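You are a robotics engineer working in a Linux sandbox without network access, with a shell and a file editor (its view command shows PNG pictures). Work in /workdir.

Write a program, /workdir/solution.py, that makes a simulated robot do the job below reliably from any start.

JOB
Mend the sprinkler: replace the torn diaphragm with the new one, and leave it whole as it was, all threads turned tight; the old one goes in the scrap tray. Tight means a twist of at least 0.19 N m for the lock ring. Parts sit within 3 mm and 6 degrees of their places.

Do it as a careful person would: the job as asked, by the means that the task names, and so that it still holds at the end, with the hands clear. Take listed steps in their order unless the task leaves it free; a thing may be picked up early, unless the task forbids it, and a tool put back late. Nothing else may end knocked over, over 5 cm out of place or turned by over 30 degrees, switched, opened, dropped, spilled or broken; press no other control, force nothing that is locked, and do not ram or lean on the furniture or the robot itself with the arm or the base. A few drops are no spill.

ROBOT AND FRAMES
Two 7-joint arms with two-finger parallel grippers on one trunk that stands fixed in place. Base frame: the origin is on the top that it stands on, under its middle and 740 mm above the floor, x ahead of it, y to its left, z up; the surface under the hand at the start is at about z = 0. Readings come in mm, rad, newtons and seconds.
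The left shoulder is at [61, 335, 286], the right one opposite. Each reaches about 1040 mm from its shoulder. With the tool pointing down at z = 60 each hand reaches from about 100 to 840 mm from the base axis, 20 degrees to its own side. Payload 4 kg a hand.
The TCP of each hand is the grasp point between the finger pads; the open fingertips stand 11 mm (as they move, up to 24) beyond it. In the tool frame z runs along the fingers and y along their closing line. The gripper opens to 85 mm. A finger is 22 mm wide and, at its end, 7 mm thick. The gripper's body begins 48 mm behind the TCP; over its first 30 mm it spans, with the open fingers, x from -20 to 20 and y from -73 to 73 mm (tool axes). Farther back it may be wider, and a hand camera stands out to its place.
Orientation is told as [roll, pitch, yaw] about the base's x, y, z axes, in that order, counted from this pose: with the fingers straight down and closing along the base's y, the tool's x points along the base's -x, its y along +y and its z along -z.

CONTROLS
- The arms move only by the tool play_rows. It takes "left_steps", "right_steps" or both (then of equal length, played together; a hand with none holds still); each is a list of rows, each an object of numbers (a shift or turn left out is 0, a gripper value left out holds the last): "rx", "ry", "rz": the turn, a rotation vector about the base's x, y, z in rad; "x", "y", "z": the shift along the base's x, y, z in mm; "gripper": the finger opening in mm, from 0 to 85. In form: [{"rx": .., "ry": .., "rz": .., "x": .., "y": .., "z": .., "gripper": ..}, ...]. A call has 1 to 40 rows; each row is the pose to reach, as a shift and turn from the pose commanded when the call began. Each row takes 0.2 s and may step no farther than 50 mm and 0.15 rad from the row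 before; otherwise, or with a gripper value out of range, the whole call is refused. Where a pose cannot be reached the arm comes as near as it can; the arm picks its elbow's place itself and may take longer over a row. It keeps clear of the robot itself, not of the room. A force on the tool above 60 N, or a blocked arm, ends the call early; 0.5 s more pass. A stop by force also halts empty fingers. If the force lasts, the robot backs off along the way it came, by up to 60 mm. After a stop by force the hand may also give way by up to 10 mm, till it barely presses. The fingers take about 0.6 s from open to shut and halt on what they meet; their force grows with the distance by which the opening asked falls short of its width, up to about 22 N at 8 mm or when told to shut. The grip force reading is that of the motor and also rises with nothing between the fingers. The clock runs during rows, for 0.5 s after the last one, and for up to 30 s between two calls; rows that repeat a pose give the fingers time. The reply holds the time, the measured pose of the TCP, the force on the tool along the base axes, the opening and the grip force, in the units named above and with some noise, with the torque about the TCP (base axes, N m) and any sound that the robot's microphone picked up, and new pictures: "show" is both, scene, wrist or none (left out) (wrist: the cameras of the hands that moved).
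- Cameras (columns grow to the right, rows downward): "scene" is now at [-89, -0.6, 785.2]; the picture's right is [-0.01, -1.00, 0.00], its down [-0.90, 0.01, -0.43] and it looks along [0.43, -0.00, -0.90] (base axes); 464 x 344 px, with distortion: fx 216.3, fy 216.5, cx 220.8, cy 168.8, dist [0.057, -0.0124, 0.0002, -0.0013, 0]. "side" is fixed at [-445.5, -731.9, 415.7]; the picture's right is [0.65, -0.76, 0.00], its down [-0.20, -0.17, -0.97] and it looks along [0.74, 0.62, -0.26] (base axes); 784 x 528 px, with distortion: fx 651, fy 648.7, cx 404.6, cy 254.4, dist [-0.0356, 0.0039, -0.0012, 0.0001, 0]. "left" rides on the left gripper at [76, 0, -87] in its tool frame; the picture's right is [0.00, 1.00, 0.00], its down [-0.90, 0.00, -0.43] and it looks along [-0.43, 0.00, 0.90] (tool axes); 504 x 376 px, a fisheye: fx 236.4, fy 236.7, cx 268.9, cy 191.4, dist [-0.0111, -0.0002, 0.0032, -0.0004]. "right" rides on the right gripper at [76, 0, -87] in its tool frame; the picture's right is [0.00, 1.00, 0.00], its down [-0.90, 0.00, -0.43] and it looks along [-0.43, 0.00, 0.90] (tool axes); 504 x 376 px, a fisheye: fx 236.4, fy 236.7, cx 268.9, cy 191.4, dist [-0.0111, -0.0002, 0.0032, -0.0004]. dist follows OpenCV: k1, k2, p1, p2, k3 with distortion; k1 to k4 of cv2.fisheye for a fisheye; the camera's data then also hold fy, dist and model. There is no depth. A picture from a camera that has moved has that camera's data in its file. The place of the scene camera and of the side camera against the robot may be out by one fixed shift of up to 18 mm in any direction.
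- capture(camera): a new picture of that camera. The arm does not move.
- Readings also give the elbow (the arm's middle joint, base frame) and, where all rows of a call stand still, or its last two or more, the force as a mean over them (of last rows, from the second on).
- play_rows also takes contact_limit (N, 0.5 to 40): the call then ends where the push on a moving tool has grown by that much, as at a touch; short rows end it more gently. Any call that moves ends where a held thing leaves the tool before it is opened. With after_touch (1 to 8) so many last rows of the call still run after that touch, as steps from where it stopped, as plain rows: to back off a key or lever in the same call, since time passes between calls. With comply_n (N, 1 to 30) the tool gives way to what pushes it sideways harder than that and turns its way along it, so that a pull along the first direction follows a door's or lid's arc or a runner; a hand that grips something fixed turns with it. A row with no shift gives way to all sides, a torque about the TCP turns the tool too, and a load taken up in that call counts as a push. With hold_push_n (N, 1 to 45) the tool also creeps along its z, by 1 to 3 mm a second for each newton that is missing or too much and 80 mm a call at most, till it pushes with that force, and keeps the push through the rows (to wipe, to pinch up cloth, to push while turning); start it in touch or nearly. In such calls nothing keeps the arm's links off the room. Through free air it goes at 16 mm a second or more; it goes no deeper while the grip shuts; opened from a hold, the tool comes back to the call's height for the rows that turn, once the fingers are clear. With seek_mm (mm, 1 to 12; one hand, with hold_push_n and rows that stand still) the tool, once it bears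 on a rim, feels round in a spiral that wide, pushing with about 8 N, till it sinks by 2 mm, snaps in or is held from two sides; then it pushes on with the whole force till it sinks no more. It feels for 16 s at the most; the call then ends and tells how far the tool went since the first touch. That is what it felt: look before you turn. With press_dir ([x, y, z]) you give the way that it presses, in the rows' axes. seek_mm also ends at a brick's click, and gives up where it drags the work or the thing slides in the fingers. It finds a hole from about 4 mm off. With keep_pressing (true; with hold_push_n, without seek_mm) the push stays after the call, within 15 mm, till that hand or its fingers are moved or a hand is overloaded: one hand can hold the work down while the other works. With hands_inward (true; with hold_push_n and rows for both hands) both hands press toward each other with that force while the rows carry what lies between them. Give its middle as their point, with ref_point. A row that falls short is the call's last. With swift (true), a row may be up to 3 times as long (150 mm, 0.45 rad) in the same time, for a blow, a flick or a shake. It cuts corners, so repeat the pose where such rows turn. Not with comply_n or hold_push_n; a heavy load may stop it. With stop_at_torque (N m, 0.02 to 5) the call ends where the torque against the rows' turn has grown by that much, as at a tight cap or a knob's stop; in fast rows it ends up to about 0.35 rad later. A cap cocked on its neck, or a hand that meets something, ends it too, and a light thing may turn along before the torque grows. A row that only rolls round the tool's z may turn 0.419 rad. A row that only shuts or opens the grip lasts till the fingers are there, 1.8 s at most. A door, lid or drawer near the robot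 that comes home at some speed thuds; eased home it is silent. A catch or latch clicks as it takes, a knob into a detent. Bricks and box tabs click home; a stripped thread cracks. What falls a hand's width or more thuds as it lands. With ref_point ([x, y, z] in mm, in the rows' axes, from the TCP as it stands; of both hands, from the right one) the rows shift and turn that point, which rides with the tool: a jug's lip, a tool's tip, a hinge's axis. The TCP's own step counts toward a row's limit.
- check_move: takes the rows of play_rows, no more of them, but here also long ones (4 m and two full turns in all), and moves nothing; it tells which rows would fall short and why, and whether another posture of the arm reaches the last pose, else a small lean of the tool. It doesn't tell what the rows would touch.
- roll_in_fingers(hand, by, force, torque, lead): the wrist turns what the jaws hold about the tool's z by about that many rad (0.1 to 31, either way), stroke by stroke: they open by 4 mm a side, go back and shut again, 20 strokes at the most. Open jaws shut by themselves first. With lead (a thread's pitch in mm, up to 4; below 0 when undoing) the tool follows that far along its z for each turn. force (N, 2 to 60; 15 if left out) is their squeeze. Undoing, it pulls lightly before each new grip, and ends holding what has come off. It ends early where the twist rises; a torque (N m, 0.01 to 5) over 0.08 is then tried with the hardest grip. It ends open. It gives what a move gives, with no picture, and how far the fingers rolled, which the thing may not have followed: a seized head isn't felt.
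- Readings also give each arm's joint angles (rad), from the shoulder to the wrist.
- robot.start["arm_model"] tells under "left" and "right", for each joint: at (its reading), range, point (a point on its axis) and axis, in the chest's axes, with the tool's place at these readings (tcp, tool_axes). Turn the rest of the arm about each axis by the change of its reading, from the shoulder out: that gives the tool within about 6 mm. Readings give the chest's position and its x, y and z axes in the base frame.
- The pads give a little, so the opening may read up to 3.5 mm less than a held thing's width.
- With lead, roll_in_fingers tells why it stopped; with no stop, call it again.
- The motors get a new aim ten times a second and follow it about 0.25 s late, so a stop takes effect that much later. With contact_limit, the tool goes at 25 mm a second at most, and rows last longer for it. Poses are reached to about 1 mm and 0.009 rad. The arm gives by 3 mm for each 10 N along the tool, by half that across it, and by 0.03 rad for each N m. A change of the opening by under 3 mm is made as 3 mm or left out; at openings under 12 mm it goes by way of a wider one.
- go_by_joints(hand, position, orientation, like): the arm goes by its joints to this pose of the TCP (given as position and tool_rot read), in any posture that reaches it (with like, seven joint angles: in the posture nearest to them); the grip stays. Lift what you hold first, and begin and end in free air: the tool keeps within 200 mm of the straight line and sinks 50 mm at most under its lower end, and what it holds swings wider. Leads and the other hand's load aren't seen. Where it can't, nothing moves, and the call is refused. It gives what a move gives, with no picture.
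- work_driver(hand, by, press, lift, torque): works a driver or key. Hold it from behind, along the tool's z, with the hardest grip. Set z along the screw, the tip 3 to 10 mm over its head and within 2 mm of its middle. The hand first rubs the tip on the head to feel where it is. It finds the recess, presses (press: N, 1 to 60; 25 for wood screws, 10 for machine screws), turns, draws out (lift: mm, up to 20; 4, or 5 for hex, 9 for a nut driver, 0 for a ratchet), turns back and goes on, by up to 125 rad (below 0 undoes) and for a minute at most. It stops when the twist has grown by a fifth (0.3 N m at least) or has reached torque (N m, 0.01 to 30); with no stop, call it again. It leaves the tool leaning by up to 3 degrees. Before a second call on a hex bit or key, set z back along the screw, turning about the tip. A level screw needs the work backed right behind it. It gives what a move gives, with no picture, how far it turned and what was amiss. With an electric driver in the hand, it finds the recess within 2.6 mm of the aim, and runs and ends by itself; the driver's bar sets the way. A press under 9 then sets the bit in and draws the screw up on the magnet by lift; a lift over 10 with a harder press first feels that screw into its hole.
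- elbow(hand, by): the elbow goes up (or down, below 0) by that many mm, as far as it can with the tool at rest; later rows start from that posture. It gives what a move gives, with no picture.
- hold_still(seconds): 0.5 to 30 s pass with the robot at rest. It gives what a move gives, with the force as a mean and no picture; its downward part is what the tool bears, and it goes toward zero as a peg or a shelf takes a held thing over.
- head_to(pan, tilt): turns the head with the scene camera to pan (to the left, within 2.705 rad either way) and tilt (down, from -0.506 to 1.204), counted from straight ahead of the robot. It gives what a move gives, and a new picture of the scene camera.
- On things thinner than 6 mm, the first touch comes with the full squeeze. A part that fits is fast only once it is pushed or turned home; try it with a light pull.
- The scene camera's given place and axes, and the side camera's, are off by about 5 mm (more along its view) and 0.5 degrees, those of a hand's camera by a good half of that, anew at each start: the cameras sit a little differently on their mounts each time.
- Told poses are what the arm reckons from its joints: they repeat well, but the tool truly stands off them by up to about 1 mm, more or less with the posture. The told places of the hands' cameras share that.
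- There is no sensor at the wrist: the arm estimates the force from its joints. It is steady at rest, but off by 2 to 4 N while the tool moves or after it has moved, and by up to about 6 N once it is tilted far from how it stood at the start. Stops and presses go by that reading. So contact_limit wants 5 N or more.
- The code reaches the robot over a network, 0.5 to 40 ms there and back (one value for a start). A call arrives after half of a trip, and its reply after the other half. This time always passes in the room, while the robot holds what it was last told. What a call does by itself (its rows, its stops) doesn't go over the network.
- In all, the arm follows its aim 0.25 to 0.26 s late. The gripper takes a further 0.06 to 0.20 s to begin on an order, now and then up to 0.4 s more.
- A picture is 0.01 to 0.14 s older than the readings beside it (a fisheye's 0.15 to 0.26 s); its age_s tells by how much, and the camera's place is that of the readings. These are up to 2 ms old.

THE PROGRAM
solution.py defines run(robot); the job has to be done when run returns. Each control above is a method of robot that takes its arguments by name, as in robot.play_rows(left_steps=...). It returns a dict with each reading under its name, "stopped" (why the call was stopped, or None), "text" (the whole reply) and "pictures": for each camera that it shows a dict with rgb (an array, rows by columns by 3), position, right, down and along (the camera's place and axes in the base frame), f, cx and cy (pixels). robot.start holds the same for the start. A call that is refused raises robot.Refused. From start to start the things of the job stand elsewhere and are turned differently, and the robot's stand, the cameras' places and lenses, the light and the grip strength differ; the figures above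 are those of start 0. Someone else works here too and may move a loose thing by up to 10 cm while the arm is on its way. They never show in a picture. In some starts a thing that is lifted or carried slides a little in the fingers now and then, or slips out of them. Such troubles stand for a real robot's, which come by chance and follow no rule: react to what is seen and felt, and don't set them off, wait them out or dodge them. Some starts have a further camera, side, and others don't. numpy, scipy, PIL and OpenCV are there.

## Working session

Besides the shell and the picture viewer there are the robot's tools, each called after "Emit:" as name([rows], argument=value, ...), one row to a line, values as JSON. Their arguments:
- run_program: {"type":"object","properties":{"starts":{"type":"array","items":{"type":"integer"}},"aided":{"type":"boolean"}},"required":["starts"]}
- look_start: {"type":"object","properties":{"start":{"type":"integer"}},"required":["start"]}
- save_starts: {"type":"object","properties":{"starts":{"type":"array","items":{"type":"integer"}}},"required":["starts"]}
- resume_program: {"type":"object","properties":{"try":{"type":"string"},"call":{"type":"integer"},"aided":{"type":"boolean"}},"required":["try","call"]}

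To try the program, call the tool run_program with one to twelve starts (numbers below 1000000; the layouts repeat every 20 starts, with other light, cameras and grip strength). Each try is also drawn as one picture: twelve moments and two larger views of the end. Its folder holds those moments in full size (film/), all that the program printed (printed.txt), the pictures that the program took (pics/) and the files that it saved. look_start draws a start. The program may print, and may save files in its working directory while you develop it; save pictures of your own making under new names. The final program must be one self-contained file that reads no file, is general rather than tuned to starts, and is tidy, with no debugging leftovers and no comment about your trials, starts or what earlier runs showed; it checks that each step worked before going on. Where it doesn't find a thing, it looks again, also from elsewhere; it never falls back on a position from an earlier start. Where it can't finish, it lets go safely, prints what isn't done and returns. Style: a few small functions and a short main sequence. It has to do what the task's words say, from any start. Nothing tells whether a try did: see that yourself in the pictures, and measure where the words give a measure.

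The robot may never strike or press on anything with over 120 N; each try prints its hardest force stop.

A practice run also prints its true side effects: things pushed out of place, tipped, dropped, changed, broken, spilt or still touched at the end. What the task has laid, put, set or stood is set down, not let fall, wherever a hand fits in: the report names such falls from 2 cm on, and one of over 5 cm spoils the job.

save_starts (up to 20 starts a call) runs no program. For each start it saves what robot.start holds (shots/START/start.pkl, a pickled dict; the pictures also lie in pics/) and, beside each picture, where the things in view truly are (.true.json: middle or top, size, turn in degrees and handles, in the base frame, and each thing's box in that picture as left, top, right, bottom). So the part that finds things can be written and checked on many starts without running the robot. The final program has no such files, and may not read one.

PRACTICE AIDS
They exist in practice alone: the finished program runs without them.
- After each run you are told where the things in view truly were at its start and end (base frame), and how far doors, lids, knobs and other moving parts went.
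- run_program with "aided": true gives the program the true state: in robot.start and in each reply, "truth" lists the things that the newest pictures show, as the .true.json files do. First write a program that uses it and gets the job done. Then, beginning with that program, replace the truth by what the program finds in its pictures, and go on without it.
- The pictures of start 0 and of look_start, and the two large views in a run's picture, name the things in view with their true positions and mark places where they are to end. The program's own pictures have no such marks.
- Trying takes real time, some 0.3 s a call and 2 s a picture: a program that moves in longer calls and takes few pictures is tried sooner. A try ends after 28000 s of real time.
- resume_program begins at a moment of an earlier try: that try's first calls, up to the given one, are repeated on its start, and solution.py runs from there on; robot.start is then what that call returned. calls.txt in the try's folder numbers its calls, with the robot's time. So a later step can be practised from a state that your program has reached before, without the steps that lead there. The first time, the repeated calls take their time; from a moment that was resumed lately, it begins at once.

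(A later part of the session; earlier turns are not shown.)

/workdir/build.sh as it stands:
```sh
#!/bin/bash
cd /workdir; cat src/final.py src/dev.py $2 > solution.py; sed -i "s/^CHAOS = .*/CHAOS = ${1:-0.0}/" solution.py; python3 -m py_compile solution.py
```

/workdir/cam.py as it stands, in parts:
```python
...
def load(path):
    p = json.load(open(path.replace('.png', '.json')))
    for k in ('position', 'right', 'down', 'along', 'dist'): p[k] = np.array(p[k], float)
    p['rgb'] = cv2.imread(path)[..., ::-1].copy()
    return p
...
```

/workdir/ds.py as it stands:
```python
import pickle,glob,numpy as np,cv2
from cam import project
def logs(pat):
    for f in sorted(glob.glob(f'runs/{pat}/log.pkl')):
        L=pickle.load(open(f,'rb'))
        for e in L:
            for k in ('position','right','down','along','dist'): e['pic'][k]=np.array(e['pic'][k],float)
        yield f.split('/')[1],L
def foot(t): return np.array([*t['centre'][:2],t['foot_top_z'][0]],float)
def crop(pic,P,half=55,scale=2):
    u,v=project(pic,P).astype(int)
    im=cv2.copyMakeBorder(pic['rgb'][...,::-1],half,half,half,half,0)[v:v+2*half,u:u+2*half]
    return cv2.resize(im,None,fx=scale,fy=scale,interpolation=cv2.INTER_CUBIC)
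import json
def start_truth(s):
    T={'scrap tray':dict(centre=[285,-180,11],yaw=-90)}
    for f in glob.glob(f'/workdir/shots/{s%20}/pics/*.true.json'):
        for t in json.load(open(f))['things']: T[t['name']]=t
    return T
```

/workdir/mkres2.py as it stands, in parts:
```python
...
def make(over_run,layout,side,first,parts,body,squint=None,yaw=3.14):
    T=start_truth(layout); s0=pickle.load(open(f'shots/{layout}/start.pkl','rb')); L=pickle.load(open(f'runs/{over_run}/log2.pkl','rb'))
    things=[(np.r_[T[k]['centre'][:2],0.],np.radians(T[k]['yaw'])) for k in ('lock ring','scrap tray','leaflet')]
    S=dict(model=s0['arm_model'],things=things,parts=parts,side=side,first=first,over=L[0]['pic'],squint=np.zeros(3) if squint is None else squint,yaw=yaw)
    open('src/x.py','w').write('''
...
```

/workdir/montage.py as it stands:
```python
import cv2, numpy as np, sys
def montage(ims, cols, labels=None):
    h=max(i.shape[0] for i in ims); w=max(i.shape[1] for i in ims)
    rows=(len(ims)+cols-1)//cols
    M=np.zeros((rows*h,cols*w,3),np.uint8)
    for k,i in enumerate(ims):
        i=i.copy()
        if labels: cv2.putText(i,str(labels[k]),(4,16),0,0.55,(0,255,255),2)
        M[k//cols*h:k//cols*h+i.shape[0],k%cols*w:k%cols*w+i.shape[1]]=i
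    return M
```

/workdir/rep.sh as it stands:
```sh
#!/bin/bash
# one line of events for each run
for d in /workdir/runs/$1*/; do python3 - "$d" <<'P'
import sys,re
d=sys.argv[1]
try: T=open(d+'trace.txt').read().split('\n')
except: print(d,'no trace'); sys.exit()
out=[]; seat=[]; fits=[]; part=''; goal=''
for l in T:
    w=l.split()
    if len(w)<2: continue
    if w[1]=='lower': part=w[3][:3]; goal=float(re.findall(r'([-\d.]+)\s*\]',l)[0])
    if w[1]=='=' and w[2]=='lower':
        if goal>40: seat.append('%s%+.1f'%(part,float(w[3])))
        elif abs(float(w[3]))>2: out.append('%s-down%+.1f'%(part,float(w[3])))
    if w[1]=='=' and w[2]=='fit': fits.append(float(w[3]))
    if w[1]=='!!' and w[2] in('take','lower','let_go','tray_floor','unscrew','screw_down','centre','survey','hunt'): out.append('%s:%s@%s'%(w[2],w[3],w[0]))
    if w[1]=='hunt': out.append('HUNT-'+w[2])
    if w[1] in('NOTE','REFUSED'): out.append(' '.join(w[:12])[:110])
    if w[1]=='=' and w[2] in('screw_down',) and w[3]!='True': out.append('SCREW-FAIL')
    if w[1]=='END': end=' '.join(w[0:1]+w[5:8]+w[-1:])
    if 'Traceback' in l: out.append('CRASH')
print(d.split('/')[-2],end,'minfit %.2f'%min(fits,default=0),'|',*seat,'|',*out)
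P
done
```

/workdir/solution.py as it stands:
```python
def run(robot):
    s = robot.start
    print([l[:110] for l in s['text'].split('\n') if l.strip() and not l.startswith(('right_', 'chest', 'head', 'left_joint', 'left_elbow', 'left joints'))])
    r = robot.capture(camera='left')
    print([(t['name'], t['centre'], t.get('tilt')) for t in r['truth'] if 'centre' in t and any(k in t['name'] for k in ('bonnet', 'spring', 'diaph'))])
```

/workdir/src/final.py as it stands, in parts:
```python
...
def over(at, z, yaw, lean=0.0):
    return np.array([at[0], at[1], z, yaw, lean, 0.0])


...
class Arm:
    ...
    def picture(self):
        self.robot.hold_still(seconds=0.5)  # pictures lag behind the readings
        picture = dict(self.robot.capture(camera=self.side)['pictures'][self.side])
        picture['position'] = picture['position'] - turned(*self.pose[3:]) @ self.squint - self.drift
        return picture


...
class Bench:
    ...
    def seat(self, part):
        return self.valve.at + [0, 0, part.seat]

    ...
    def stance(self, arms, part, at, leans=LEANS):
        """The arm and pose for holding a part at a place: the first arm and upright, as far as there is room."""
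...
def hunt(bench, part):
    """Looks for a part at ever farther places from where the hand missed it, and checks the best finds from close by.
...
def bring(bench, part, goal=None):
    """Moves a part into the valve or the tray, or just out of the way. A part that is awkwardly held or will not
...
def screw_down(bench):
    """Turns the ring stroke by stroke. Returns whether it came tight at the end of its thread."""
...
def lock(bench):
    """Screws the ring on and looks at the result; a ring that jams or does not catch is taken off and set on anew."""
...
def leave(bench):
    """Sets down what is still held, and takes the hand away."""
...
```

```bash
cd /workdir && grep -v "swing\|way_out\|VIA" runs/073_start280/trace.txt | cut -c1-165 | head -64; grep -h "END" runs/050_start220/trace.txt runs/060_start26*/trace.txt | cut -c1-200
```

```text
 352.1 hunt  spring
 356.6   PIC 0 #7 left dia[160, 19, 58] spr[118, -275, 0] bon[41, -120, 0] rin[420, -160, 0] torn[288, -180, 4] tra[285, -181, 0]
 356.6   = best (0.73,[ 122.78 -277.43    0.  ],0.00,tilt0) (0.73,[ 123.02 -277.22    0.  ],0.00,tilt0)
 369.1   sight  left spring [ 127.76 -273.78   29.76    3.77   -0.35    0.  ]
 371.2     PIC 1 #14 left dia[160, 19, 58] spr[118, -275, 0] bon[41, -120, 0] rin[420, -160, 0] torn[288, -180, 4] tra[285, -181, 0]
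 371.2     = fit 0.65 [ 119.24 -273.29    0.  ] 
 377.8   sight  left spring [ 127.47 -267.32   30.46    3.77   -0.6     0.  ]
 380.0     PIC 2 #22 left dia[160, 19, 58] spr[118, -275, 0] bon[41, -120, 0] rin[420, -160, 0] torn[288, -180, 4] tra[285, -181, 0]
 380.0     = fit 0.61 [ 119.13 -274.31    0.  ] rest 1 heading 59
 388.7   sight  left spring [ 124.13 -270.69   29.49    3.77   -0.35    0.  ]
 390.9     PIC 3 #30 left dia[160, 19, 58] spr[118, -275, 0] bon[41, -120, 0] rin[420, -160, 0] torn[288, -180, 4] tra[285, -181, 0]
 390.9     = fit 0.61 [ 116.95 -275.75    0.  ] rest 1 heading 0
 391.9 bring  spring valve
 391.9   take  spring (left,right)
 399.7     sight  left spring [ 128.46 -267.48   29.49    3.76   -0.35    0.  ]
 401.9       PIC 4 #38 left dia[160, 19, 58] spr[118, -275, 0] bon[41, -120, 0] rin[420, -160, 0] torn[288, -180, 4] tra[285, -181, 0]
 401.9       = fit 0.62 [ 118.67 -273.17    0.  ] 
 408.5     sight  left spring [ 126.91 -267.21   30.46    3.77   -0.6     0.  ]
 410.6       PIC 5 #46 left dia[160, 19, 58] spr[118, -275, 0] bon[41, -120, 0] rin[420, -160, 0] torn[288, -180, 4] tra[285, -181, 0]
 410.6       = fit 0.61 [ 123.65 -274.79    0.  ] rest 1 heading 0
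 420.5     sight  left spring [ 129.82 -274.58   29.49    3.18   -0.35    0.  ]
 422.7       PIC 6 #54 left dia[160, 19, 58] spr[118, -275, 0] bon[41, -120, 0] rin[420, -160, 0] torn[288, -180, 4] tra[285, -181, 0]
 422.7       = fit 0.74 [ 118.31 -275.95    0.  ] 
 430.1     sight  left spring [ 126.55 -270.     30.46    3.77   -0.6     0.  ]
 432.5       PIC 7 #62 left dia[160, 19, 58] spr[118, -275, 0] bon[41, -120, 0] rin[420, -160, 0] torn[288, -180, 4] tra[285, -181, 0]
 432.5       = fit 0.61 [ 119.96 -275.01    0.  ] rest 1 heading 0
 434.5     . #64    [ 145.9 -255.9   64. ] yaw -2.515 w 38.4 F [-4.1 -4.   2.4] Tz -0.06
 436.8     . #65 [10]   [ 127.4 -269.4   29.9] yaw -2.513 w 38.4 F [-1.  -2.3  0.3] Tz 0.03
 440.8     . #68    [ 167.9 -239.5  165.2] yaw -2.513 w 13.7 F [-1.5 -2.7  1.5] Tz -0.03
 440.8   = take (left,-0.60)
 440.8   lay_aside  left spring (left) -0.60
 440.8     lower  left spring [ 180. -220.    0.] -0.60
 450.7       . #74 [6]  STOP the force on the tool  [ 189.1 -221.8   30.5] yaw 2.990 w 13.7 F [ 0.1 -1.8  2.2] Tz -0.26
 450.7     = lower 0.04
 450.7     let_go  left spring [ 180. -220.    0.]
 452.1       sight  left spring [ 189.1  -221.8    30.5     2.99   -0.59    0.  ]
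 453.0         . #76    [ 207.6 -223.1   78.2] yaw 2.984 w 37.7 F [-1.  -1.6  0.9] Tz -0.16
 454.3         . #77    [ 179.9 -220.8   77.7] yaw 2.990 w 37.7 F [ 0.8 -2.1  1. ] Tz 0.03
 455.3         PIC 8 #79 left dia[160, 19, 58] spr[179, -220, 0] bon[41, -120, 0] rin[420, -160, 0] torn[288, -180, 4] tra[285, -181, 0]
 455.3         = fit 0.79 [ 182.72 -222.13    0.  ] 
 456.8         . #80    [ 205.3 -225.7   77.9] yaw 2.981 w 37.7 F [-0.2 -1.4  0.7] Tz -0.13
 456.8   check_below  spring
 463.8     POSTURE 0.49 [ 0.56  0.38 -0.9   2.08  0.41  0.86  0.46] [ 0.92  0.27 -0.41  2.09  0.15  0.81  0.74] left
 463.8     sight  left new diaphragm [160.    20.    87.5    0.98   0.     0.  ]
 465.5       PIC 9 #86 left dia[160, 19, 58] spr[179, -220, 0] bon[41, -120, 0] rin[420, -160, 0] torn[288, -180, 4] tra[285, -181, 0]
 465.5       = fit 0.53 [158.36  16.25  58.  ] 
 465.5     !! sight Lost it is not seen at its place
 465.5     bring  spring
 465.5       take  spring (left,right)
 473.9         POSTURE 0.69 [ 1.52  0.73  0.32  1.27 -0.23  1.18 -1.94] [ 1.16  0.76 -0.36  1.25  0.27  1.18 -2.29] left
 474.8         sight  left spring [ 182.72 -222.13   27.      3.89    0.      0.  ]
 476.8           PIC 10 #93 left dia[160, 19, 58] spr[179, -220, 0] bon[41, -120, 0] rin[420, -160, 0] torn[288, -180, 4] tra[285, -181, 0]
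 476.8           = fit 0.84 [ 180.56 -218.59    0.  ] 
 480.1         . #95 [10]   [ 180.5 -218.4   26.3] yaw -2.391 w 37.7 F [ 0.7 -1.9  1. ] Tz -0.05
 489.1       = take (left,0.00)
 489.1       lay_aside  left spring (left) 0.00
 489.1         lower  left spring [ 180. -220.    0.] 0.00
 498.9           . #107 [6]  STOP the force on the tool  [ 180.  -219.8   26.5] yaw 3.134 w 13.7 F [ 1.5 -0.7  0.3] Tz 0.0
 498.9         = lower -0.50
 498.9         let_go  left spring [ 180. -220.    0.]
 500.3           sight  left spring [ 180.   -219.8    26.5     3.13    0.     -0.  ]
 502.4             PIC 11 #111 left dia[160, 19, 58] spr[178, -220, 0] bon[41, -120, 0] rin[420, -160, 0] torn[288, -180, 4] tra[285, -181, 0]
 502.4             = fit 0.84 [ 181.91 -220.54    0.  ] 
 502.4     hunt  new diaphragm
 519.6 END cpu 18 valve [159.71  20.27   0.  ] squint [array([-2.58,  1.2 ,  0.  ]), array([0., 0., 0.])] left
 503.6 END cpu 15 valve [259.45 119.97   0.  ] squint [array([-6.69,  4.55,  0.  ]), array([0., 0., 0.])] left
 524.5 END cpu 15 valve [419.76  39.43   0.  ] squint [array([-1.89,  2.21,  0.  ]), array([-3.23, -1.26,  0.  ])] right
 559.6 END cpu 16 valve [159.92 120.1    0.  ] squint [array([-2.21, -0.17,  0.  ]), array([0., 0., 0.])] right
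 490.8 END cpu 15 valve [309.75  70.48   0.  ] squint [array([0.22, 2.33, 0.  ]), array([0., 0., 0.])] left
```

```bash
cd /workdir && python3 - <<'P'
import mkres2,numpy as np
mkres2.make('050_start220',0,'left','left',{'lock ring':[420,-160,0],'bonnet':[41,-120,0],'spring':None,'torn diaphragm':[288,-180,4],'new diaphragm':[160,20,58]},
"""hunt(b,b.spring); bring(b,b.spring,b.valve); print('spring',b.spring.at)
bring(b,b.bonnet,b.valve); lock(b); leave(b)""",yaw=2.0,squint=np.array([-3.6,0.2,0]))
P
```

```text
(no output)
```

Emit:
resume_program(try="067_start280", call=200, aided=true)

```text
start 280: the program ran to its end; ended at 657 s after 196 calls; force stops 0; side effects: none; picture: runs/074_start280/film.png
truly, at the start (base frame, mm): diaphragm middle [126.0, -205.0, 11.0], turned 53.0 degrees; valve bonnet middle [160.0, 20.0, 80.0], turned -90.0 degrees; lock ring middle [160.0, 20.0, 60.0], turned -90.0 degrees; valve scrap top [285.0, -180.0, 4.0], turned -90.0 degrees; leaflet middle [399.0, 142.0, 133.0], turned -101.0 degrees; scrap tray middle [285.0, -180.0, 11.0], turned -90.0 degrees
truly, at the end (base frame, mm): diaphragm middle [160.0, 20.0, 69.0], turned 169.0 degrees; valve bonnet middle [160.0, 20.0, 80.0], turned -99.0 degrees; lock ring middle [160.0, 20.0, 60.0], turned 35.0 degrees; torn diaphragm middle [288.0, -180.0, 15.0], turned -110.0 degrees; valve scrap top [285.0, -181.0, 4.0], turned -90.0 degrees
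spring [160.  20.  73.]
The lock ring took a twist of 0.78 N m after 2.5 turns.
```

```bash
cd /workdir && python3 - <<'P'
import mkres2,numpy as np
mkres2.make('060_start263',3,'right','right',{'lock ring':[420,40,58],'bonnet':[420,40,61],'spring':[420,40,73],'torn diaphragm':[220,-87,4],'new diaphragm':[420,40,58]},
"""b.valve.at=np.r_[arm.pose[:2],0.]; b.ring.at=b.seat(b.ring)
print(screw_down(b)); arm.go(over(arm.pose,145,arm.pose[3])); arm.picture(); leave(b)""",yaw=4.5)
P
```

```text
(no output)
```

Emit:
resume_program(try="067_start283", call=254, aided=true)

```text
start 283: the program ran to its end; ended at 493 s after 42 calls; force stops 0; side effects: none; picture: runs/075_start283/film.png
truly, at the start (base frame, mm): diaphragm middle [230.0, 127.0, 11.0], turned 146.0 degrees; valve bonnet middle [420.0, 40.0, 80.0], turned 180.0 degrees; lock ring middle [420.0, 40.0, 60.0], turned 180.0 degrees; valve scrap top [220.0, -85.0, 4.0], turned 180.0 degrees; leaflet middle [538.0, -237.0, 133.0], turned 172.0 degrees; scrap tray middle [220.0, -85.0, 11.0], turned 180.0 degrees
truly, at the end (base frame, mm): diaphragm middle [420.0, 40.0, 69.0], turned -132.0 degrees; valve bonnet middle [420.0, 40.0, 80.0], turned 180.0 degrees; lock ring middle [420.0, 40.0, 60.0], turned -43.0 degrees; torn diaphragm middle [220.0, -87.0, 15.0], turned -177.0 degrees; valve scrap top [220.0, -85.0, 4.0], turned 180.0 degrees
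The lock ring took a twist of 0.75 N m after 2.5 turns.
True
```

```bash
cd /workdir && cat $(ls -d runs/*_start283 | tail -1)/trace.txt | grep -v "0.0   \[\|swing\|way_out" | awk '/\. #/ && !/STOP|72.0   \[|\[0.42\]/ {printf "%s ", $NF; next} {print ""; printf "%s", substr($0,1,150)}'
```

```text
 398.2 screw_down 0.32 
 414.8   . #10 [0.42]   [421.1  40.3  78.8] yaw 2.739 w 58.8 F [ 2.6 -0.6 -1.2] Tz 0.44
 415.9   . #11 72.0   [420.   40.3  78.9] yaw 2.739 w 72.0 F [ 0.3 -1.6 -2.1] Tz 0.47
 429.6   . #14 [0.42]   [421.   40.4  77.7] yaw 2.739 w 60.1 F [3.  2.1 1.1] Tz 0.41
 430.9   . #15 72.0   [420.1  40.5  77.6] yaw 2.739 w 71.5 F [0.6 1.6 0.5] Tz 0.29
 442.5   . #18 [0.42]   [421.2  40.4  75.8] yaw 2.738 w 59.5 F [ 2.7  1.1 -2.8] Tz 0.27
 443.6   . #19 72.0   [420.2  40.3  75.8] yaw 2.738 w 72.8 F [ 0.7  0.8 -3. ] Tz 0.24
 455.5   . #22 [0.42]   [420.7  40.5  74.4] yaw 2.744 w 58.8 F [3.5 1.6 0.8] Tz 0.32
 456.8   . #23 72.0   [420.2  40.7  74.5] yaw 2.744 w 72.0 F [ 0.2  2.  -0.2] Tz 0.25
 468.9   . #26 [0.42]   [421.3  40.2  73.1] yaw 2.737 w 60.1 F [3.4 1.4 0.4] Tz 0.39
 470.2   . #27 72.0   [420.2  40.9  73.2] yaw 2.742 w 72.0 F [-0.2  1.6 -0.6] Tz 0.38
 478.7   . #30 [0.42]  STOP the torque grew by the [419.8  41.9  73.3] yaw -1.349 w 58.8 F [-0.7  1.3  1.6] Tz 0.01
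 478.7   twist_home right lock ring 2.74 0.330.43 0.92 
 481.2     . #33 72.0   [420.2  41.1  73.1] yaw -1.382 w 72.0 F [-0.5  0.   0.8] Tz 0.17
 481.2   = twist_home 0.75
 481.2 = screw_down True
 483.3 PIC 0 #36 right dia[420, 40, 58] bon[420, 40, 61] rin[420, 40, 50] torn[220, -87, 4] tra[220, -85, 0]
 483.3 leave 
 493.0 END cpu 0 valve [420.1  40.8   0. ] squint [array([0., 0., 0.]), array([0., 0., 0.])] right
```

```bash
cd /workdir && grep "PIC" runs/060_start269/trace.txt | sed -n 11,14p | cut -c1-170; python3 - <<'P'
import mkres2,numpy as np,pickle
L=pickle.load(open('runs/060_start269/log2.pkl','rb'))
e=[x for x in L if 'let_go' in x['tag'] and 'torn diaphragm' in x['truth'] and x['truth']['torn diaphragm']['centre'][2]<20][0]
print(e['call'],e['parts'])
parts={k:v for k,v in e['parts'].items() if k!='things'}
mkres2.make('060_start269',9,'left','left',parts,
"""for lean in (0.6,-0.6):
    Bench.stance.__defaults__=((lean,),)
    for p in (b.ring,b.bonnet,b.new,b.spring):
        try:
            bring(b,p); print(lean,p.name,p.at.round(),'fallen' if p.fallen else 'upright')
        except Blocked as x: print(lean,p.name,x)
leave(b)""",yaw=e['pose'][3],squint=e['squint'])
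P
(timeout 560 python3 t10.py $(seq 0 19) > o10a.txt 2>&1 &)
```

```text
 249.9     PIC 10 #145 left dia[130, -79, 0] bon[420, 199, 0] rin[180, -1, 0] torn[435, -128, 62] tra[435, -130, 0]
 261.2       PIC 11 #155 left dia[130, -79, 0] bon[420, 199, 0] rin[180, -1, 0] torn[433, -130, 4] tra[435, -130, 0]
 269.0       PIC 12 #162 left dia[130, -79, 0] spr[200, -120, 0] bon[420, 199, 0] rin[180, -1, 0] tra[435, -130, 0]
 293.6       PIC 13 #180 left dia[310, 69, 58] spr[200, -120, 0] bon[420, 199, 0] rin[180, -1, 0] torn[433, -130, 4] tra[435, -130, 0]
155 {'lock ring': array([179.79329379,  -1.11860921,   0.        ]), 'bonnet': array([419.57839658, 199.13109256,   0.        ]), 'spring': array([ 200.50350887, -119.85264916,    0.        ]), 'torn diaphragm': array([ 433.5641881 , -129.32875221,    4.        ]), 'new diaphragm': array([128.9897813 , -75.83710151,   0.        ]), 'things': [(array([309.75469532,  70.47654225,   0.        ]), np.float64(4.71)), (array([ 433.5641881 , -129.32875221,    0.        ]), np.float64(1.56)), (array([581.24217353, 184.05785346,   0.        ]), np.float64(4.47))]}
```

Emit:
resume_program(try="060_start269", call=155, aided=true)

```text
start 269: the program ran to its end; ended at 560 s after 212 calls; force stops 0; side effects: none; picture: runs/076_start269/film.png
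truly, at the start (base frame, mm): diaphragm middle [130.0, -79.0, 11.0], turned -21.0 degrees; valve bonnet middle [310.0, 70.0, 80.0], turned -90.0 degrees; lock ring middle [310.0, 70.0, 60.0], turned -90.0 degrees; valve scrap top [435.0, -130.0, 4.0], turned -90.0 degrees; leaflet middle [579.0, 182.0, 133.0], turned -103.0 degrees; scrap tray middle [435.0, -130.0, 11.0], turned -90.0 degrees
truly, at the end (base frame, mm): diaphragm middle [421.0, 200.0, 11.0], turned -155.0 degrees; valve spring middle [219.0, -140.0, 8.0], turned -85.0 degrees; valve bonnet middle [200.0, 0.0, 19.0], turned 96.0 degrees; lock ring middle [145.0, -63.0, 10.0], turned -158.0 degrees; torn diaphragm middle [433.0, -130.0, 15.0], turned -69.0 degrees; valve scrap top [435.0, -130.0, 4.0], turned -90.0 degrees
0.6 lock ring [180.   1.   0.] upright
0.6 bonnet [419. 201.   0.] upright
0.6 new diaphragm [ 300. -180.    0.] upright
0.6 spring [ 201. -121.    0.] upright
Looking for the lock ring: it is not seen at its place.
-0.6 lock ring [144. -62.   0.] upright
-0.6 bonnet [199.   1.   0.] upright
-0.6 new diaphragm [420. 201.   0.] upright
-0.6 spring [ 220. -139.    0.] upright
```

```bash
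cd /workdir && ./rep.sh $(ls runs | tail -1); grep "= fit\|= take\|NOTE" runs/$(ls runs | tail -1)/trace.txt | cut -c1-100 | awk '{$1="";printf "%s |",$0}'; echo; sleep 45; cut -c1-200 o10a.txt
```

```text
076_start269 560.4 [310. 70. 0.] left minfit 0.11 | | take:Lost@418.9 HUNT-lock
 = fit 0.86 [179.17 0.03 0. ] | = take (right,0.60) | = fit 0.87 [180.01 0.99 0. ] | = fit 0.87 [418.76 200.26 0. ] | = take (left,0.60) | = fit 0.87 [419.03 201.42 0. ] | = fit 0.87 [129.67 -76.69 0. ] | = take (left,0.60) | = fit 0.89 [ 299.63 -179.75 0. ] | = fit 0.91 [ 199.28 -118.68 0. ] | = take (left,0.60) | = fit 0.89 [ 200.51 -120.96 0. ] | = fit 0.11 [196.81 5.11 0. ] rest 1 heading 0 | = fit 0.84 [144.34 -61.96 0. ] | = fit 0.85 [419.65 200.95 0. ] | = take (left,-0.60) | = fit 0.86 [199.15 0.93 0. ] | = fit 0.89 [ 300.32 -179.78 0. ] | = take (left,-0.60) | = fit 0.87 [420.36 200.86 0. ] | = fit 0.78 [ 201.69 -122.2 0. ] | = take (left,-0.60) | = fit 0.85 [ 219.94 -139.09 0. ] |
0 left [-1.5  1.5] l:loc[420, -160] via[ 360. -160.    1.] via[ 360. -160.    1.] l:bon[40, -120] l:spr[200, -220] x0.2 x0.6 x1.5 via[ 360.  -160.     1.7] x1.4 via[ 360. -160.    1.] 8s
1 left [-1.5  1.5] l:loc[400, 120] l:bon[400, 240] l:spr[380, 40] x1.5 x1.5 x1.5 x1.5 3s
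2 left [-1.5  1.5] l:loc[280, 20] l:bon[280, -60] l:spr[180, -220] via[ 200.  -160.    -0.1] x0.2 x0.8 x1.5 x1.5 4s
3 right [-1.5  1.5] r:loc[420, 180] r:bon[320, 160] r:spr[460, -60] x1.5 x0.2 x1.5 x1.5 3s
4 left [-1.5  1.5] l:loc[380, 120] l:bon[400, 20] l:spr[400, 200] x0.0 l:new[140, -60] lean0.35 x0.3 x1.5 x1.5 x1.5 5s
5 left [-1.5  1.5] l:loc[440, 60] l:bon[440, 180] l:spr[200, 0] x1.5 x1.5 x1.5 x1.5 4s
6 right [-1.5  1.5] r:loc[280, 160] r:bon[260, 60] r:spr[280, 260] x0.4 l:new[420, -40] x1.0 via[320.    0.    3.6] x1.5 x1.2 x0.3 4s
7 left [-1.5  1.5] l:loc[300, 80] l:bon[280, -20] l:spr[320, 180] x1.5 x1.5 x1.5 x1.5 3s
8 left [-1.5  1.5] l:loc[400, 100] l:bon[380, 200] l:spr[160, -20] x1.5 x0.1 x1.5 x1.5 3s
9 left [-1.5  1.5] l:loc[180, 0] l:bon[420, 200] l:spr[220, -140] x1.5 x1.5 x1.5 x1.3 4s
10 left [-1.5  1.5] l:loc[400, 60] l:bon[380, 160] l:spr[160, -20] x1.5 x0.1 x1.5 x1.5 3s
11 right [-1.5  1.5] r:loc[300, 120] r:bon[280, 220] r:spr[280, 20] x0.1 l:new[340, 40] x1.5 x1.5 x1.5 x1.5 4s
12 left [-1.5  1.5] l:loc[200, -240] l:bon[100, -120] l:spr[300, 80] x0.0 r:new[460, -180] lean0.35 via[ 280.  -120.     4.6] x1.5 via[ 360. -160.    2.] x0.2 x1.5 x1.4 6s
13 left [-1.5  1.5] l:loc[360, 120] l:bon[340, -60] l:spr[380, 40] x0.0 x1.5 x1.5 x1.5 3s
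14 left [-1.5  1.5] l:loc[380, 60] l:bon[400, 260] l:spr[160, -20] x1.5 x1.5 x1.5 x1.5 3s
15 left [-1.5  1.5] l:loc[380, 100] l:bon[380, 200] l:spr[160, -20] x1.5 x1.5 x1.5 x1.5 4s
16 left [-0.3  0.4] l:loc[240, 20] l:bon[220, -60] l:spr[260, 100] x0.3 x1.5 x1.5 x1.5 4s
17 right [-1.5  1.5] r:loc[340, 120] r:bon[100, 160] via[160.  160.    5.7] via[160.  160.    5.7] r:spr[380, 200] x1.5 x1.0 via[160. 160.   6.] x1.5 via[160.  160.    5.7] x1.5 5s
18 left [-0.6  0.3] l:loc[360, -220] via[ 280.  -240.     2.7] via[ 280.  -240.     2.7] l:bon[0, -120] l:spr[460, -180] via[ 320.  -280.     2.9] via[ 320.  -280.     2.9] via[ 120.  -120.    -0.5] x
19 left [-1.5  1.5] l:loc[200, -240] l:bon[320, 20] l:spr[220, -160] x1.5 x1.0 x1.5 x1.4 6s
```

```bash
cd /workdir && grep -c FAIL o10a.txt; cp src/final.py src/final_v8.py && cp src/final.py solution.py && python3 -m py_compile solution.py && awk 'length>120' solution.py; diff src/final_v7.py solution.py | grep '^>'
```

```text
0
> LEANS = 0.0, 0.2, -0.2, LEAN, -LEAN, 0.6, -0.6
> TIGHT = 0.45                 # twist to which the lock ring is turned, N m
> def column(x, y, radius, height):
>     return [box((x, y, height / 2), (radius, 0.58 * radius, height / 2), yaw) for yaw in np.radians([0, 60, 120])]
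> 
> 
> ROBOT_BULK = [*column(0, 0, 48, 90), box((-13, 0, 103), (87, 25, 13)), box((-77, 0, 432), (20, 20, 327), pitch=-0.24),
>               *column(60, 330, 48, 220), box((60, 330, 310), (60, 60, 90)),
>               *column(60, -330, 48, 220), box((60, -330, 310), (60, 60, 90))]
>         super().__init__(name, rests[0].solids, column(0, 0, self.radius, self.height))
>         for lean, arm in product(leans, arms):
>         if ranked(options)[0][0] < 3:
>         options, leans = [], LEANS if part.rest.tilt > 2 else LEANS[:-2]
> def twist_home(arm, ring, low, zero):
>     """Turns on in small steps till the ring resists, and lets go. Returns the twist that the ring took.
> 
>     The reading's zero wanders as the arm moves, so what counts is how far it falls when the fingers open.
>     """
>     for _ in range(25):
>         arm.move(over(ring.at, arm.pose[2], arm.pose[3] - 0.02))
>         held = arm.read('torque')[2]
>         if held > zero + 1.3 * TIGHT or arm.pose[3] < low - 0.2:
>             break
>     arm.grip(ring.opening(ring.at))
>     return held - arm.read('torque')[2]
>     top, wound, twist = seat[2] + ring.rest.hold, 0.0, 0.0
>     while twist < TIGHT and wound * RISE < 1.6 * THREAD:
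>         zero = arm.read('torque')[2]
>             twist = twist_home(arm, ring, low, zero)
>         else:
>             arm.grip(ring.opening(seat))
>     print(f'The lock ring took a twist of {twist:.2f} N m after {wound / (2 * np.pi):.1f} turns.')
>     return twist > 0.6 * TIGHT and wound * RISE > 0.85 * THREAD
```

Emit:
run_program(starts=[290,291,292,293,294,295,296,297,298,299], aided=false)

```text
start 290: the program ran to its end; ended at 487 s after 298 calls; force stops 0; side effects: none; picture: runs/077_start290/film.png
truly, at the start (base frame, mm): diaphragm middle [200.0, -131.0, 11.0], turned -171.0 degrees; valve bonnet middle [260.0, 70.0, 80.0], turned -90.0 degrees; lock ring middle [260.0, 70.0, 60.0], turned -90.0 degrees; valve scrap top [385.0, -130.0, 4.0], turned -90.0 degrees; leaflet middle [574.0, 204.0, 133.0], turned -87.0 degrees; scrap tray middle [385.0, -130.0, 11.0], turned -90.0 degrees
truly, at the end (base frame, mm): diaphragm middle [260.0, 70.0, 69.0], turned -100.0 degrees; valve bonnet middle [260.0, 70.0, 80.0], turned -88.0 degrees; lock ring middle [260.0, 70.0, 60.0], turned 40.0 degrees; torn diaphragm middle [384.0, -130.0, 15.0], turned -58.0 degrees; valve scrap top [385.0, -130.0, 4.0], turned -90.0 degrees
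The lock ring took a twist of 0.69 N m after 2.5 turns.

start 291: the program ran to its end; ended at 561 s after 343 calls; force stops 0; side effects: none; picture: runs/077_start291/film.png
truly, at the start (base frame, mm): diaphragm middle [94.0, -198.0, 11.0], turned 63.0 degrees; valve bonnet middle [160.0, 120.0, 80.0], turned -90.0 degrees; lock ring middle [160.0, 120.0, 60.0], turned -90.0 degrees; valve scrap top [251.0, -104.0, 4.0], turned 81.0 degrees; leaflet middle [481.0, 172.0, 133.0], turned -81.0 degrees; scrap tray middle [251.0, -104.0, 11.0], turned 81.0 degrees
truly, at the end (base frame, mm): diaphragm middle [160.0, 120.0, 69.0], turned 42.0 degrees; valve bonnet middle [160.0, 120.0, 80.0], turned -91.0 degrees; lock ring middle [160.0, 120.0, 60.0], turned 39.0 degrees; torn diaphragm middle [251.0, -105.0, 15.0], turned -52.0 degrees; valve scrap top [251.0, -104.0, 4.0], turned 81.0 degrees; long divider middle [231.0, -810.0, 24.0], turned -90.0 degrees
The lock ring took a twist of 0.58 N m after 2.5 turns.

start 292: the program ran to its end; ended at 558 s after 322 calls; force stops 0; side effects: none; picture: runs/077_start292/film.png
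truly, at the start (base frame, mm): diaphragm middle [96.0, -23.0, 11.0], turned -164.0 degrees; valve bonnet middle [210.0, 20.0, 80.0], turned -90.0 degrees; lock ring middle [210.0, 20.0, 60.0], turned -90.0 degrees; valve scrap top [335.0, -180.0, 4.0], turned -90.0 degrees; leaflet middle [449.0, 121.0, 133.0], turned -96.0 degrees; scrap tray middle [335.0, -180.0, 11.0], turned -90.0 degrees
truly, at the end (base frame, mm): diaphragm middle [210.0, 21.0, 69.0], turned 3.0 degrees; valve bonnet middle [210.0, 20.0, 80.0], turned -95.0 degrees; lock ring middle [210.0, 20.0, 60.0], turned 41.0 degrees; torn diaphragm middle [335.0, -180.0, 15.0], turned -96.0 degrees; valve scrap top [335.0, -180.0, 4.0], turned -90.0 degrees
The lock ring took a twist of 0.80 N m after 2.5 turns.

start 293: the program ran to its end; ended at 531 s after 325 calls; force stops 0; side effects: none; picture: runs/077_start293/film.png
truly, at the start (base frame, mm): diaphragm middle [305.0, 40.0, 11.0], turned -101.0 degrees; valve bonnet middle [210.0, 70.0, 80.0], turned -90.0 degrees; lock ring middle [210.0, 70.0, 60.0], turned -90.0 degrees; valve scrap top [285.0, -196.0, 4.0], turned 86.0 degrees; leaflet middle [534.0, 85.0, 133.0], turned -86.0 degrees; scrap tray middle [285.0, -196.0, 11.0], turned 86.0 degrees
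truly, at the end (base frame, mm): diaphragm middle [210.0, 70.0, 69.0], turned -120.0 degrees; valve bonnet middle [210.0, 70.0, 80.0], turned -84.0 degrees; lock ring middle [210.0, 70.0, 60.0], turned 43.0 degrees; torn diaphragm middle [283.0, -195.0, 15.0], turned -54.0 degrees; valve scrap top [285.0, -196.0, 4.0], turned 86.0 degrees
Looking for the bonnet: it is not seen at its place.
The lock ring took a twist of 0.80 N m after 2.5 turns.

start 294: the program ran to its end; ended at 536 s after 328 calls; force stops 0; side effects: none; picture: runs/077_start294/film.png
truly, at the start (base frame, mm): diaphragm middle [402.0, 147.0, 11.0], turned 45.0 degrees; valve bonnet middle [260.0, 120.0, 80.0], turned -90.0 degrees; lock ring middle [260.0, 120.0, 60.0], turned -90.0 degrees; valve scrap top [385.0, -80.0, 4.0], turned -90.0 degrees; scrap tray middle [385.0, -80.0, 11.0], turned -90.0 degrees; leaflet middle [597.0, 97.0, 133.0], turned -85.0 degrees
truly, at the end (base frame, mm): diaphragm middle [260.0, 121.0, 69.0], turned 128.0 degrees; valve bonnet middle [260.0, 120.0, 80.0], turned -82.0 degrees; lock ring middle [260.0, 120.0, 60.0], turned 39.0 degrees; torn diaphragm middle [385.0, -80.0, 15.0], turned -73.0 degrees; valve scrap top [385.0, -80.0, 4.0], turned -90.0 degrees; long divider middle [331.0, -810.0, 24.0], turned -90.0 degrees; long divider middle [298.0, -810.0, 24.0], turned -90.0 degrees; short divider middle [265.0, -810.0, 24.0], turned -90.0 degrees; short divider middle [232.0, -810.0, 24.0], turned -90.0 degrees; slotted block middle [265.0, -810.0, 9.0], turned -90.0 degrees; name plate middle [199.0, -810.0, 25.0], turned -90.0 degrees
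Taking the new diaphragm afresh: the hand stops too high with it.
The lock ring took a twist of 0.69 N m after 2.5 turns.

start 295: the program ran to its end; ended at 505 s after 300 calls; force stops 0; side effects: none; picture: runs/077_start295/film.png
truly, at the start (base frame, mm): diaphragm middle [158.0, -123.0, 11.0], turned 76.0 degrees; valve bonnet middle [260.0, 120.0, 80.0], turned -90.0 degrees; lock ring middle [260.0, 120.0, 60.0], turned -90.0 degrees; valve scrap top [385.0, -80.0, 4.0], turned -90.0 degrees; leaflet middle [538.0, 216.0, 133.0], turned -87.0 degrees; scrap tray middle [385.0, -80.0, 11.0], turned -90.0 degrees
truly, at the end (base frame, mm): diaphragm middle [260.0, 120.0, 69.0], turned -164.0 degrees; valve bonnet middle [260.0, 120.0, 80.0], turned -85.0 degrees; lock ring middle [260.0, 120.0, 60.0], turned 39.0 degrees; torn diaphragm middle [384.0, -79.0, 15.0], turned -70.0 degrees; valve scrap top [385.0, -80.0, 4.0], turned -90.0 degrees; long divider middle [331.0, -810.0, 24.0], turned -90.0 degrees; long divider middle [298.0, -810.0, 24.0], turned -90.0 degrees; short divider middle [265.0, -810.0, 24.0], turned -90.0 degrees; short divider middle [232.0, -810.0, 24.0], turned -90.0 degrees; slotted block middle [265.0, -810.0, 9.0], turned -90.0 degrees; name plate middle [199.0, -810.0, 25.0], turned -90.0 degrees
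The lock ring took a twist of 0.73 N m after 2.5 turns.

start 296: the program ran to its end; ended at 638 s after 428 calls; force stops 0; side effects: none; picture: runs/077_start296/film.png
truly, at the start (base frame, mm): diaphragm middle [39.0, -170.0, 11.0], turned -80.0 degrees; valve bonnet middle [110.0, 20.0, 80.0], turned -90.0 degrees; lock ring middle [110.0, 20.0, 60.0], turned -90.0 degrees; valve scrap top [235.0, -180.0, 4.0], turned -90.0 degrees; leaflet middle [429.0, -19.0, 133.0], turned -86.0 degrees; scrap tray middle [235.0, -180.0, 11.0], turned -90.0 degrees
truly, at the end (base frame, mm): diaphragm middle [110.0, 20.0, 69.0], turned 84.0 degrees; valve bonnet middle [110.0, 19.0, 80.0], turned -91.0 degrees; lock ring middle [110.0, 20.0, 60.0], turned -55.0 degrees; torn diaphragm middle [234.0, -180.0, 15.0], turned -90.0 degrees; valve scrap top [235.0, -180.0, 4.0], turned -90.0 degrees
The lock ring took a twist of 1.06 N m after 2.5 turns.

start 297: the program ran to its end; ended at 505 s after 299 calls; force stops 0; side effects: none; picture: runs/077_start297/film.png
truly, at the start (base frame, mm): diaphragm middle [311.0, 225.0, 11.0], turned 47.0 degrees; valve bonnet middle [210.0, 170.0, 80.0], turned -90.0 degrees; lock ring middle [210.0, 170.0, 60.0], turned -90.0 degrees; valve scrap top [335.0, -30.0, 4.0], turned -90.0 degrees; scrap tray middle [335.0, -30.0, 11.0], turned -90.0 degrees; leaflet middle [528.0, 252.0, 133.0], turned -96.0 degrees
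truly, at the end (base frame, mm): diaphragm middle [210.0, 170.0, 69.0], turned 158.0 degrees; valve bonnet middle [210.0, 169.0, 80.0], turned -91.0 degrees; lock ring middle [210.0, 170.0, 60.0], turned 39.0 degrees; torn diaphragm middle [336.0, -30.0, 15.0], turned -90.0 degrees; valve scrap top [335.0, -30.0, 4.0], turned -90.0 degrees; long divider middle [281.0, -760.0, 24.0], turned -90.0 degrees; long divider middle [248.0, -760.0, 24.0], turned -90.0 degrees; short divider middle [215.0, -760.0, 24.0], turned -90.0 degrees; short divider middle [182.0, -760.0, 24.0], turned -90.0 degrees; glazed lid middle [420.0, -760.0, 14.0], turned -90.0 degrees; slotted block middle [215.0, -760.0, 9.0], turned -90.0 degrees; name plate middle [149.0, -760.0, 25.0], turned -90.0 degrees
The lock ring took a twist of 0.90 N m after 2.5 turns.

start 298: the program ran to its end; ended at 661 s after 426 calls; force stops 0; side effects: none; picture: runs/077_start298/film.png
truly, at the start (base frame, mm): diaphragm middle [-5.0, -208.0, 11.0], turned -109.0 degrees; valve bonnet middle [110.0, -30.0, 80.0], turned -90.0 degrees; lock ring middle [110.0, -30.0, 60.0], turned -90.0 degrees; valve scrap top [235.0, -230.0, 4.0], turned -90.0 degrees; leaflet middle [320.0, 86.0, 133.0], turned -94.0 degrees
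truly, at the end (base frame, mm): diaphragm middle [110.0, -30.0, 69.0], turned 86.0 degrees; valve bonnet middle [110.0, -30.0, 80.0], turned -89.0 degrees; lock ring middle [110.0, -30.0, 60.0], turned -59.0 degrees; torn diaphragm middle [235.0, -231.0, 15.0], turned -89.0 degrees; valve scrap top [235.0, -230.0, 4.0], turned -90.0 degrees
The lock ring took a twist of 0.75 N m after 2.5 turns.

start 299: the program ran to its end; ended at 1290 s after 629 calls; force stops 0; side effects: none; picture: runs/077_start299/film.png
truly, at the start (base frame, mm): diaphragm middle [134.0, -149.0, 11.0], turned -151.0 degrees; valve bonnet middle [210.0, 70.0, 80.0], turned -90.0 degrees; lock ring middle [210.0, 70.0, 60.0], turned -90.0 degrees; valve scrap top [335.0, -130.0, 4.0], turned -90.0 degrees; leaflet middle [441.0, 188.0, 133.0], turned -73.0 degrees; scrap tray middle [335.0, -130.0, 11.0], turned -90.0 degrees
truly, at the end (base frame, mm): diaphragm middle [210.0, 69.0, 69.0], turned -49.0 degrees; valve bonnet middle [321.0, 20.0, 19.0], turned -72.0 degrees; lock ring middle [200.0, -220.0, 10.0], turned -128.0 degrees; torn diaphragm middle [334.0, -130.0, 15.0], turned -54.0 degrees; valve scrap top [335.0, -131.0, 4.0], turned -90.0 degrees
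Looking for the spring: it is not seen at its place.
Looking for the spring: it slipped out of the fingers.
Stopped: the spring is nowhere to be seen and reached. Not done: fit the spring; fit the bonnet; screw the lock ring tight
```

```bash
cd /workdir && ls runs/077_start299/pics | grep png | sed 's/.png//' | tr '\n' ' '; echo; grep capture runs/077_start299/calls.txt | awk '{printf "%s@%s ",$1,$2}'; python3 - <<'P'
import cv2,glob
from montage import montage
fs=[f for f in sorted(glob.glob('runs/077_start299/pics/*.png')) if int(f.split('/')[-1][:3])>=205][:20]
cv2.imwrite('v/m299.png',montage([cv2.resize(cv2.imread(f),(378,282),interpolation=cv2.INTER_AREA) for f in fs],5,[f.split('/')[-1][:-4] for f in fs]))
P
```

```text
000_left 000_right 000_scene 000_side 007_scene 009_scene 019_left 023_left 026_left 034_left 038_left 041_left 115_left 136_left 157_left 173_left 184_left 192_left 211_left 219_left 225_left 233_left 239_left 247_left 265_left 272_left 286_right 292_right 299_right 305_right 312_right 319_right 326_right 334_right 348_left 354_left 362_left 368_left 375_left 390_right 405_left 419_right 427_right 441_left 454_right 461_right 467_right 481_left 495_left 509_left 515_left 528_right 535_right 541_right 554_left 568_right 574_right 588_left 601_right 615_left 628_right 634_right 648_left 654_left 667_right 681_left 
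7@21.0 15@42.9 18@48.8 21@52.6 27@58.6 30@64.6 33@68.3 92@184.1 111@209.1 130@235.4 145@254.1 155@266.7 162@274.8 180@301.0 187@307.5 193@314.2 200@328.4 206@335.4 213@343.0 230@366.3 236@376.9 249@405.5 255@416.2 261@428.2 267@439.1 273@452.1 280@466.1 286@479.0 293@497.6 306@528.4 312@541.6 319@555.9 325@570.2 331@593.6 345@626.5 359@655.1 373@683.0 380@694.3 393@725.2 406@755.6 412@769.8 418@782.5 431@836.5 444@883.8 457@927.1 463@938.3 476@965.1 482@977.1 488@989.8 501@1017.1 514@1042.4 520@1052.8 533@1081.8 546@1109.8 559@1140.8 572@1172.1 578@1183.5 591@1208.3 597@1218.8 610@1246.2 623@1272.3 
```

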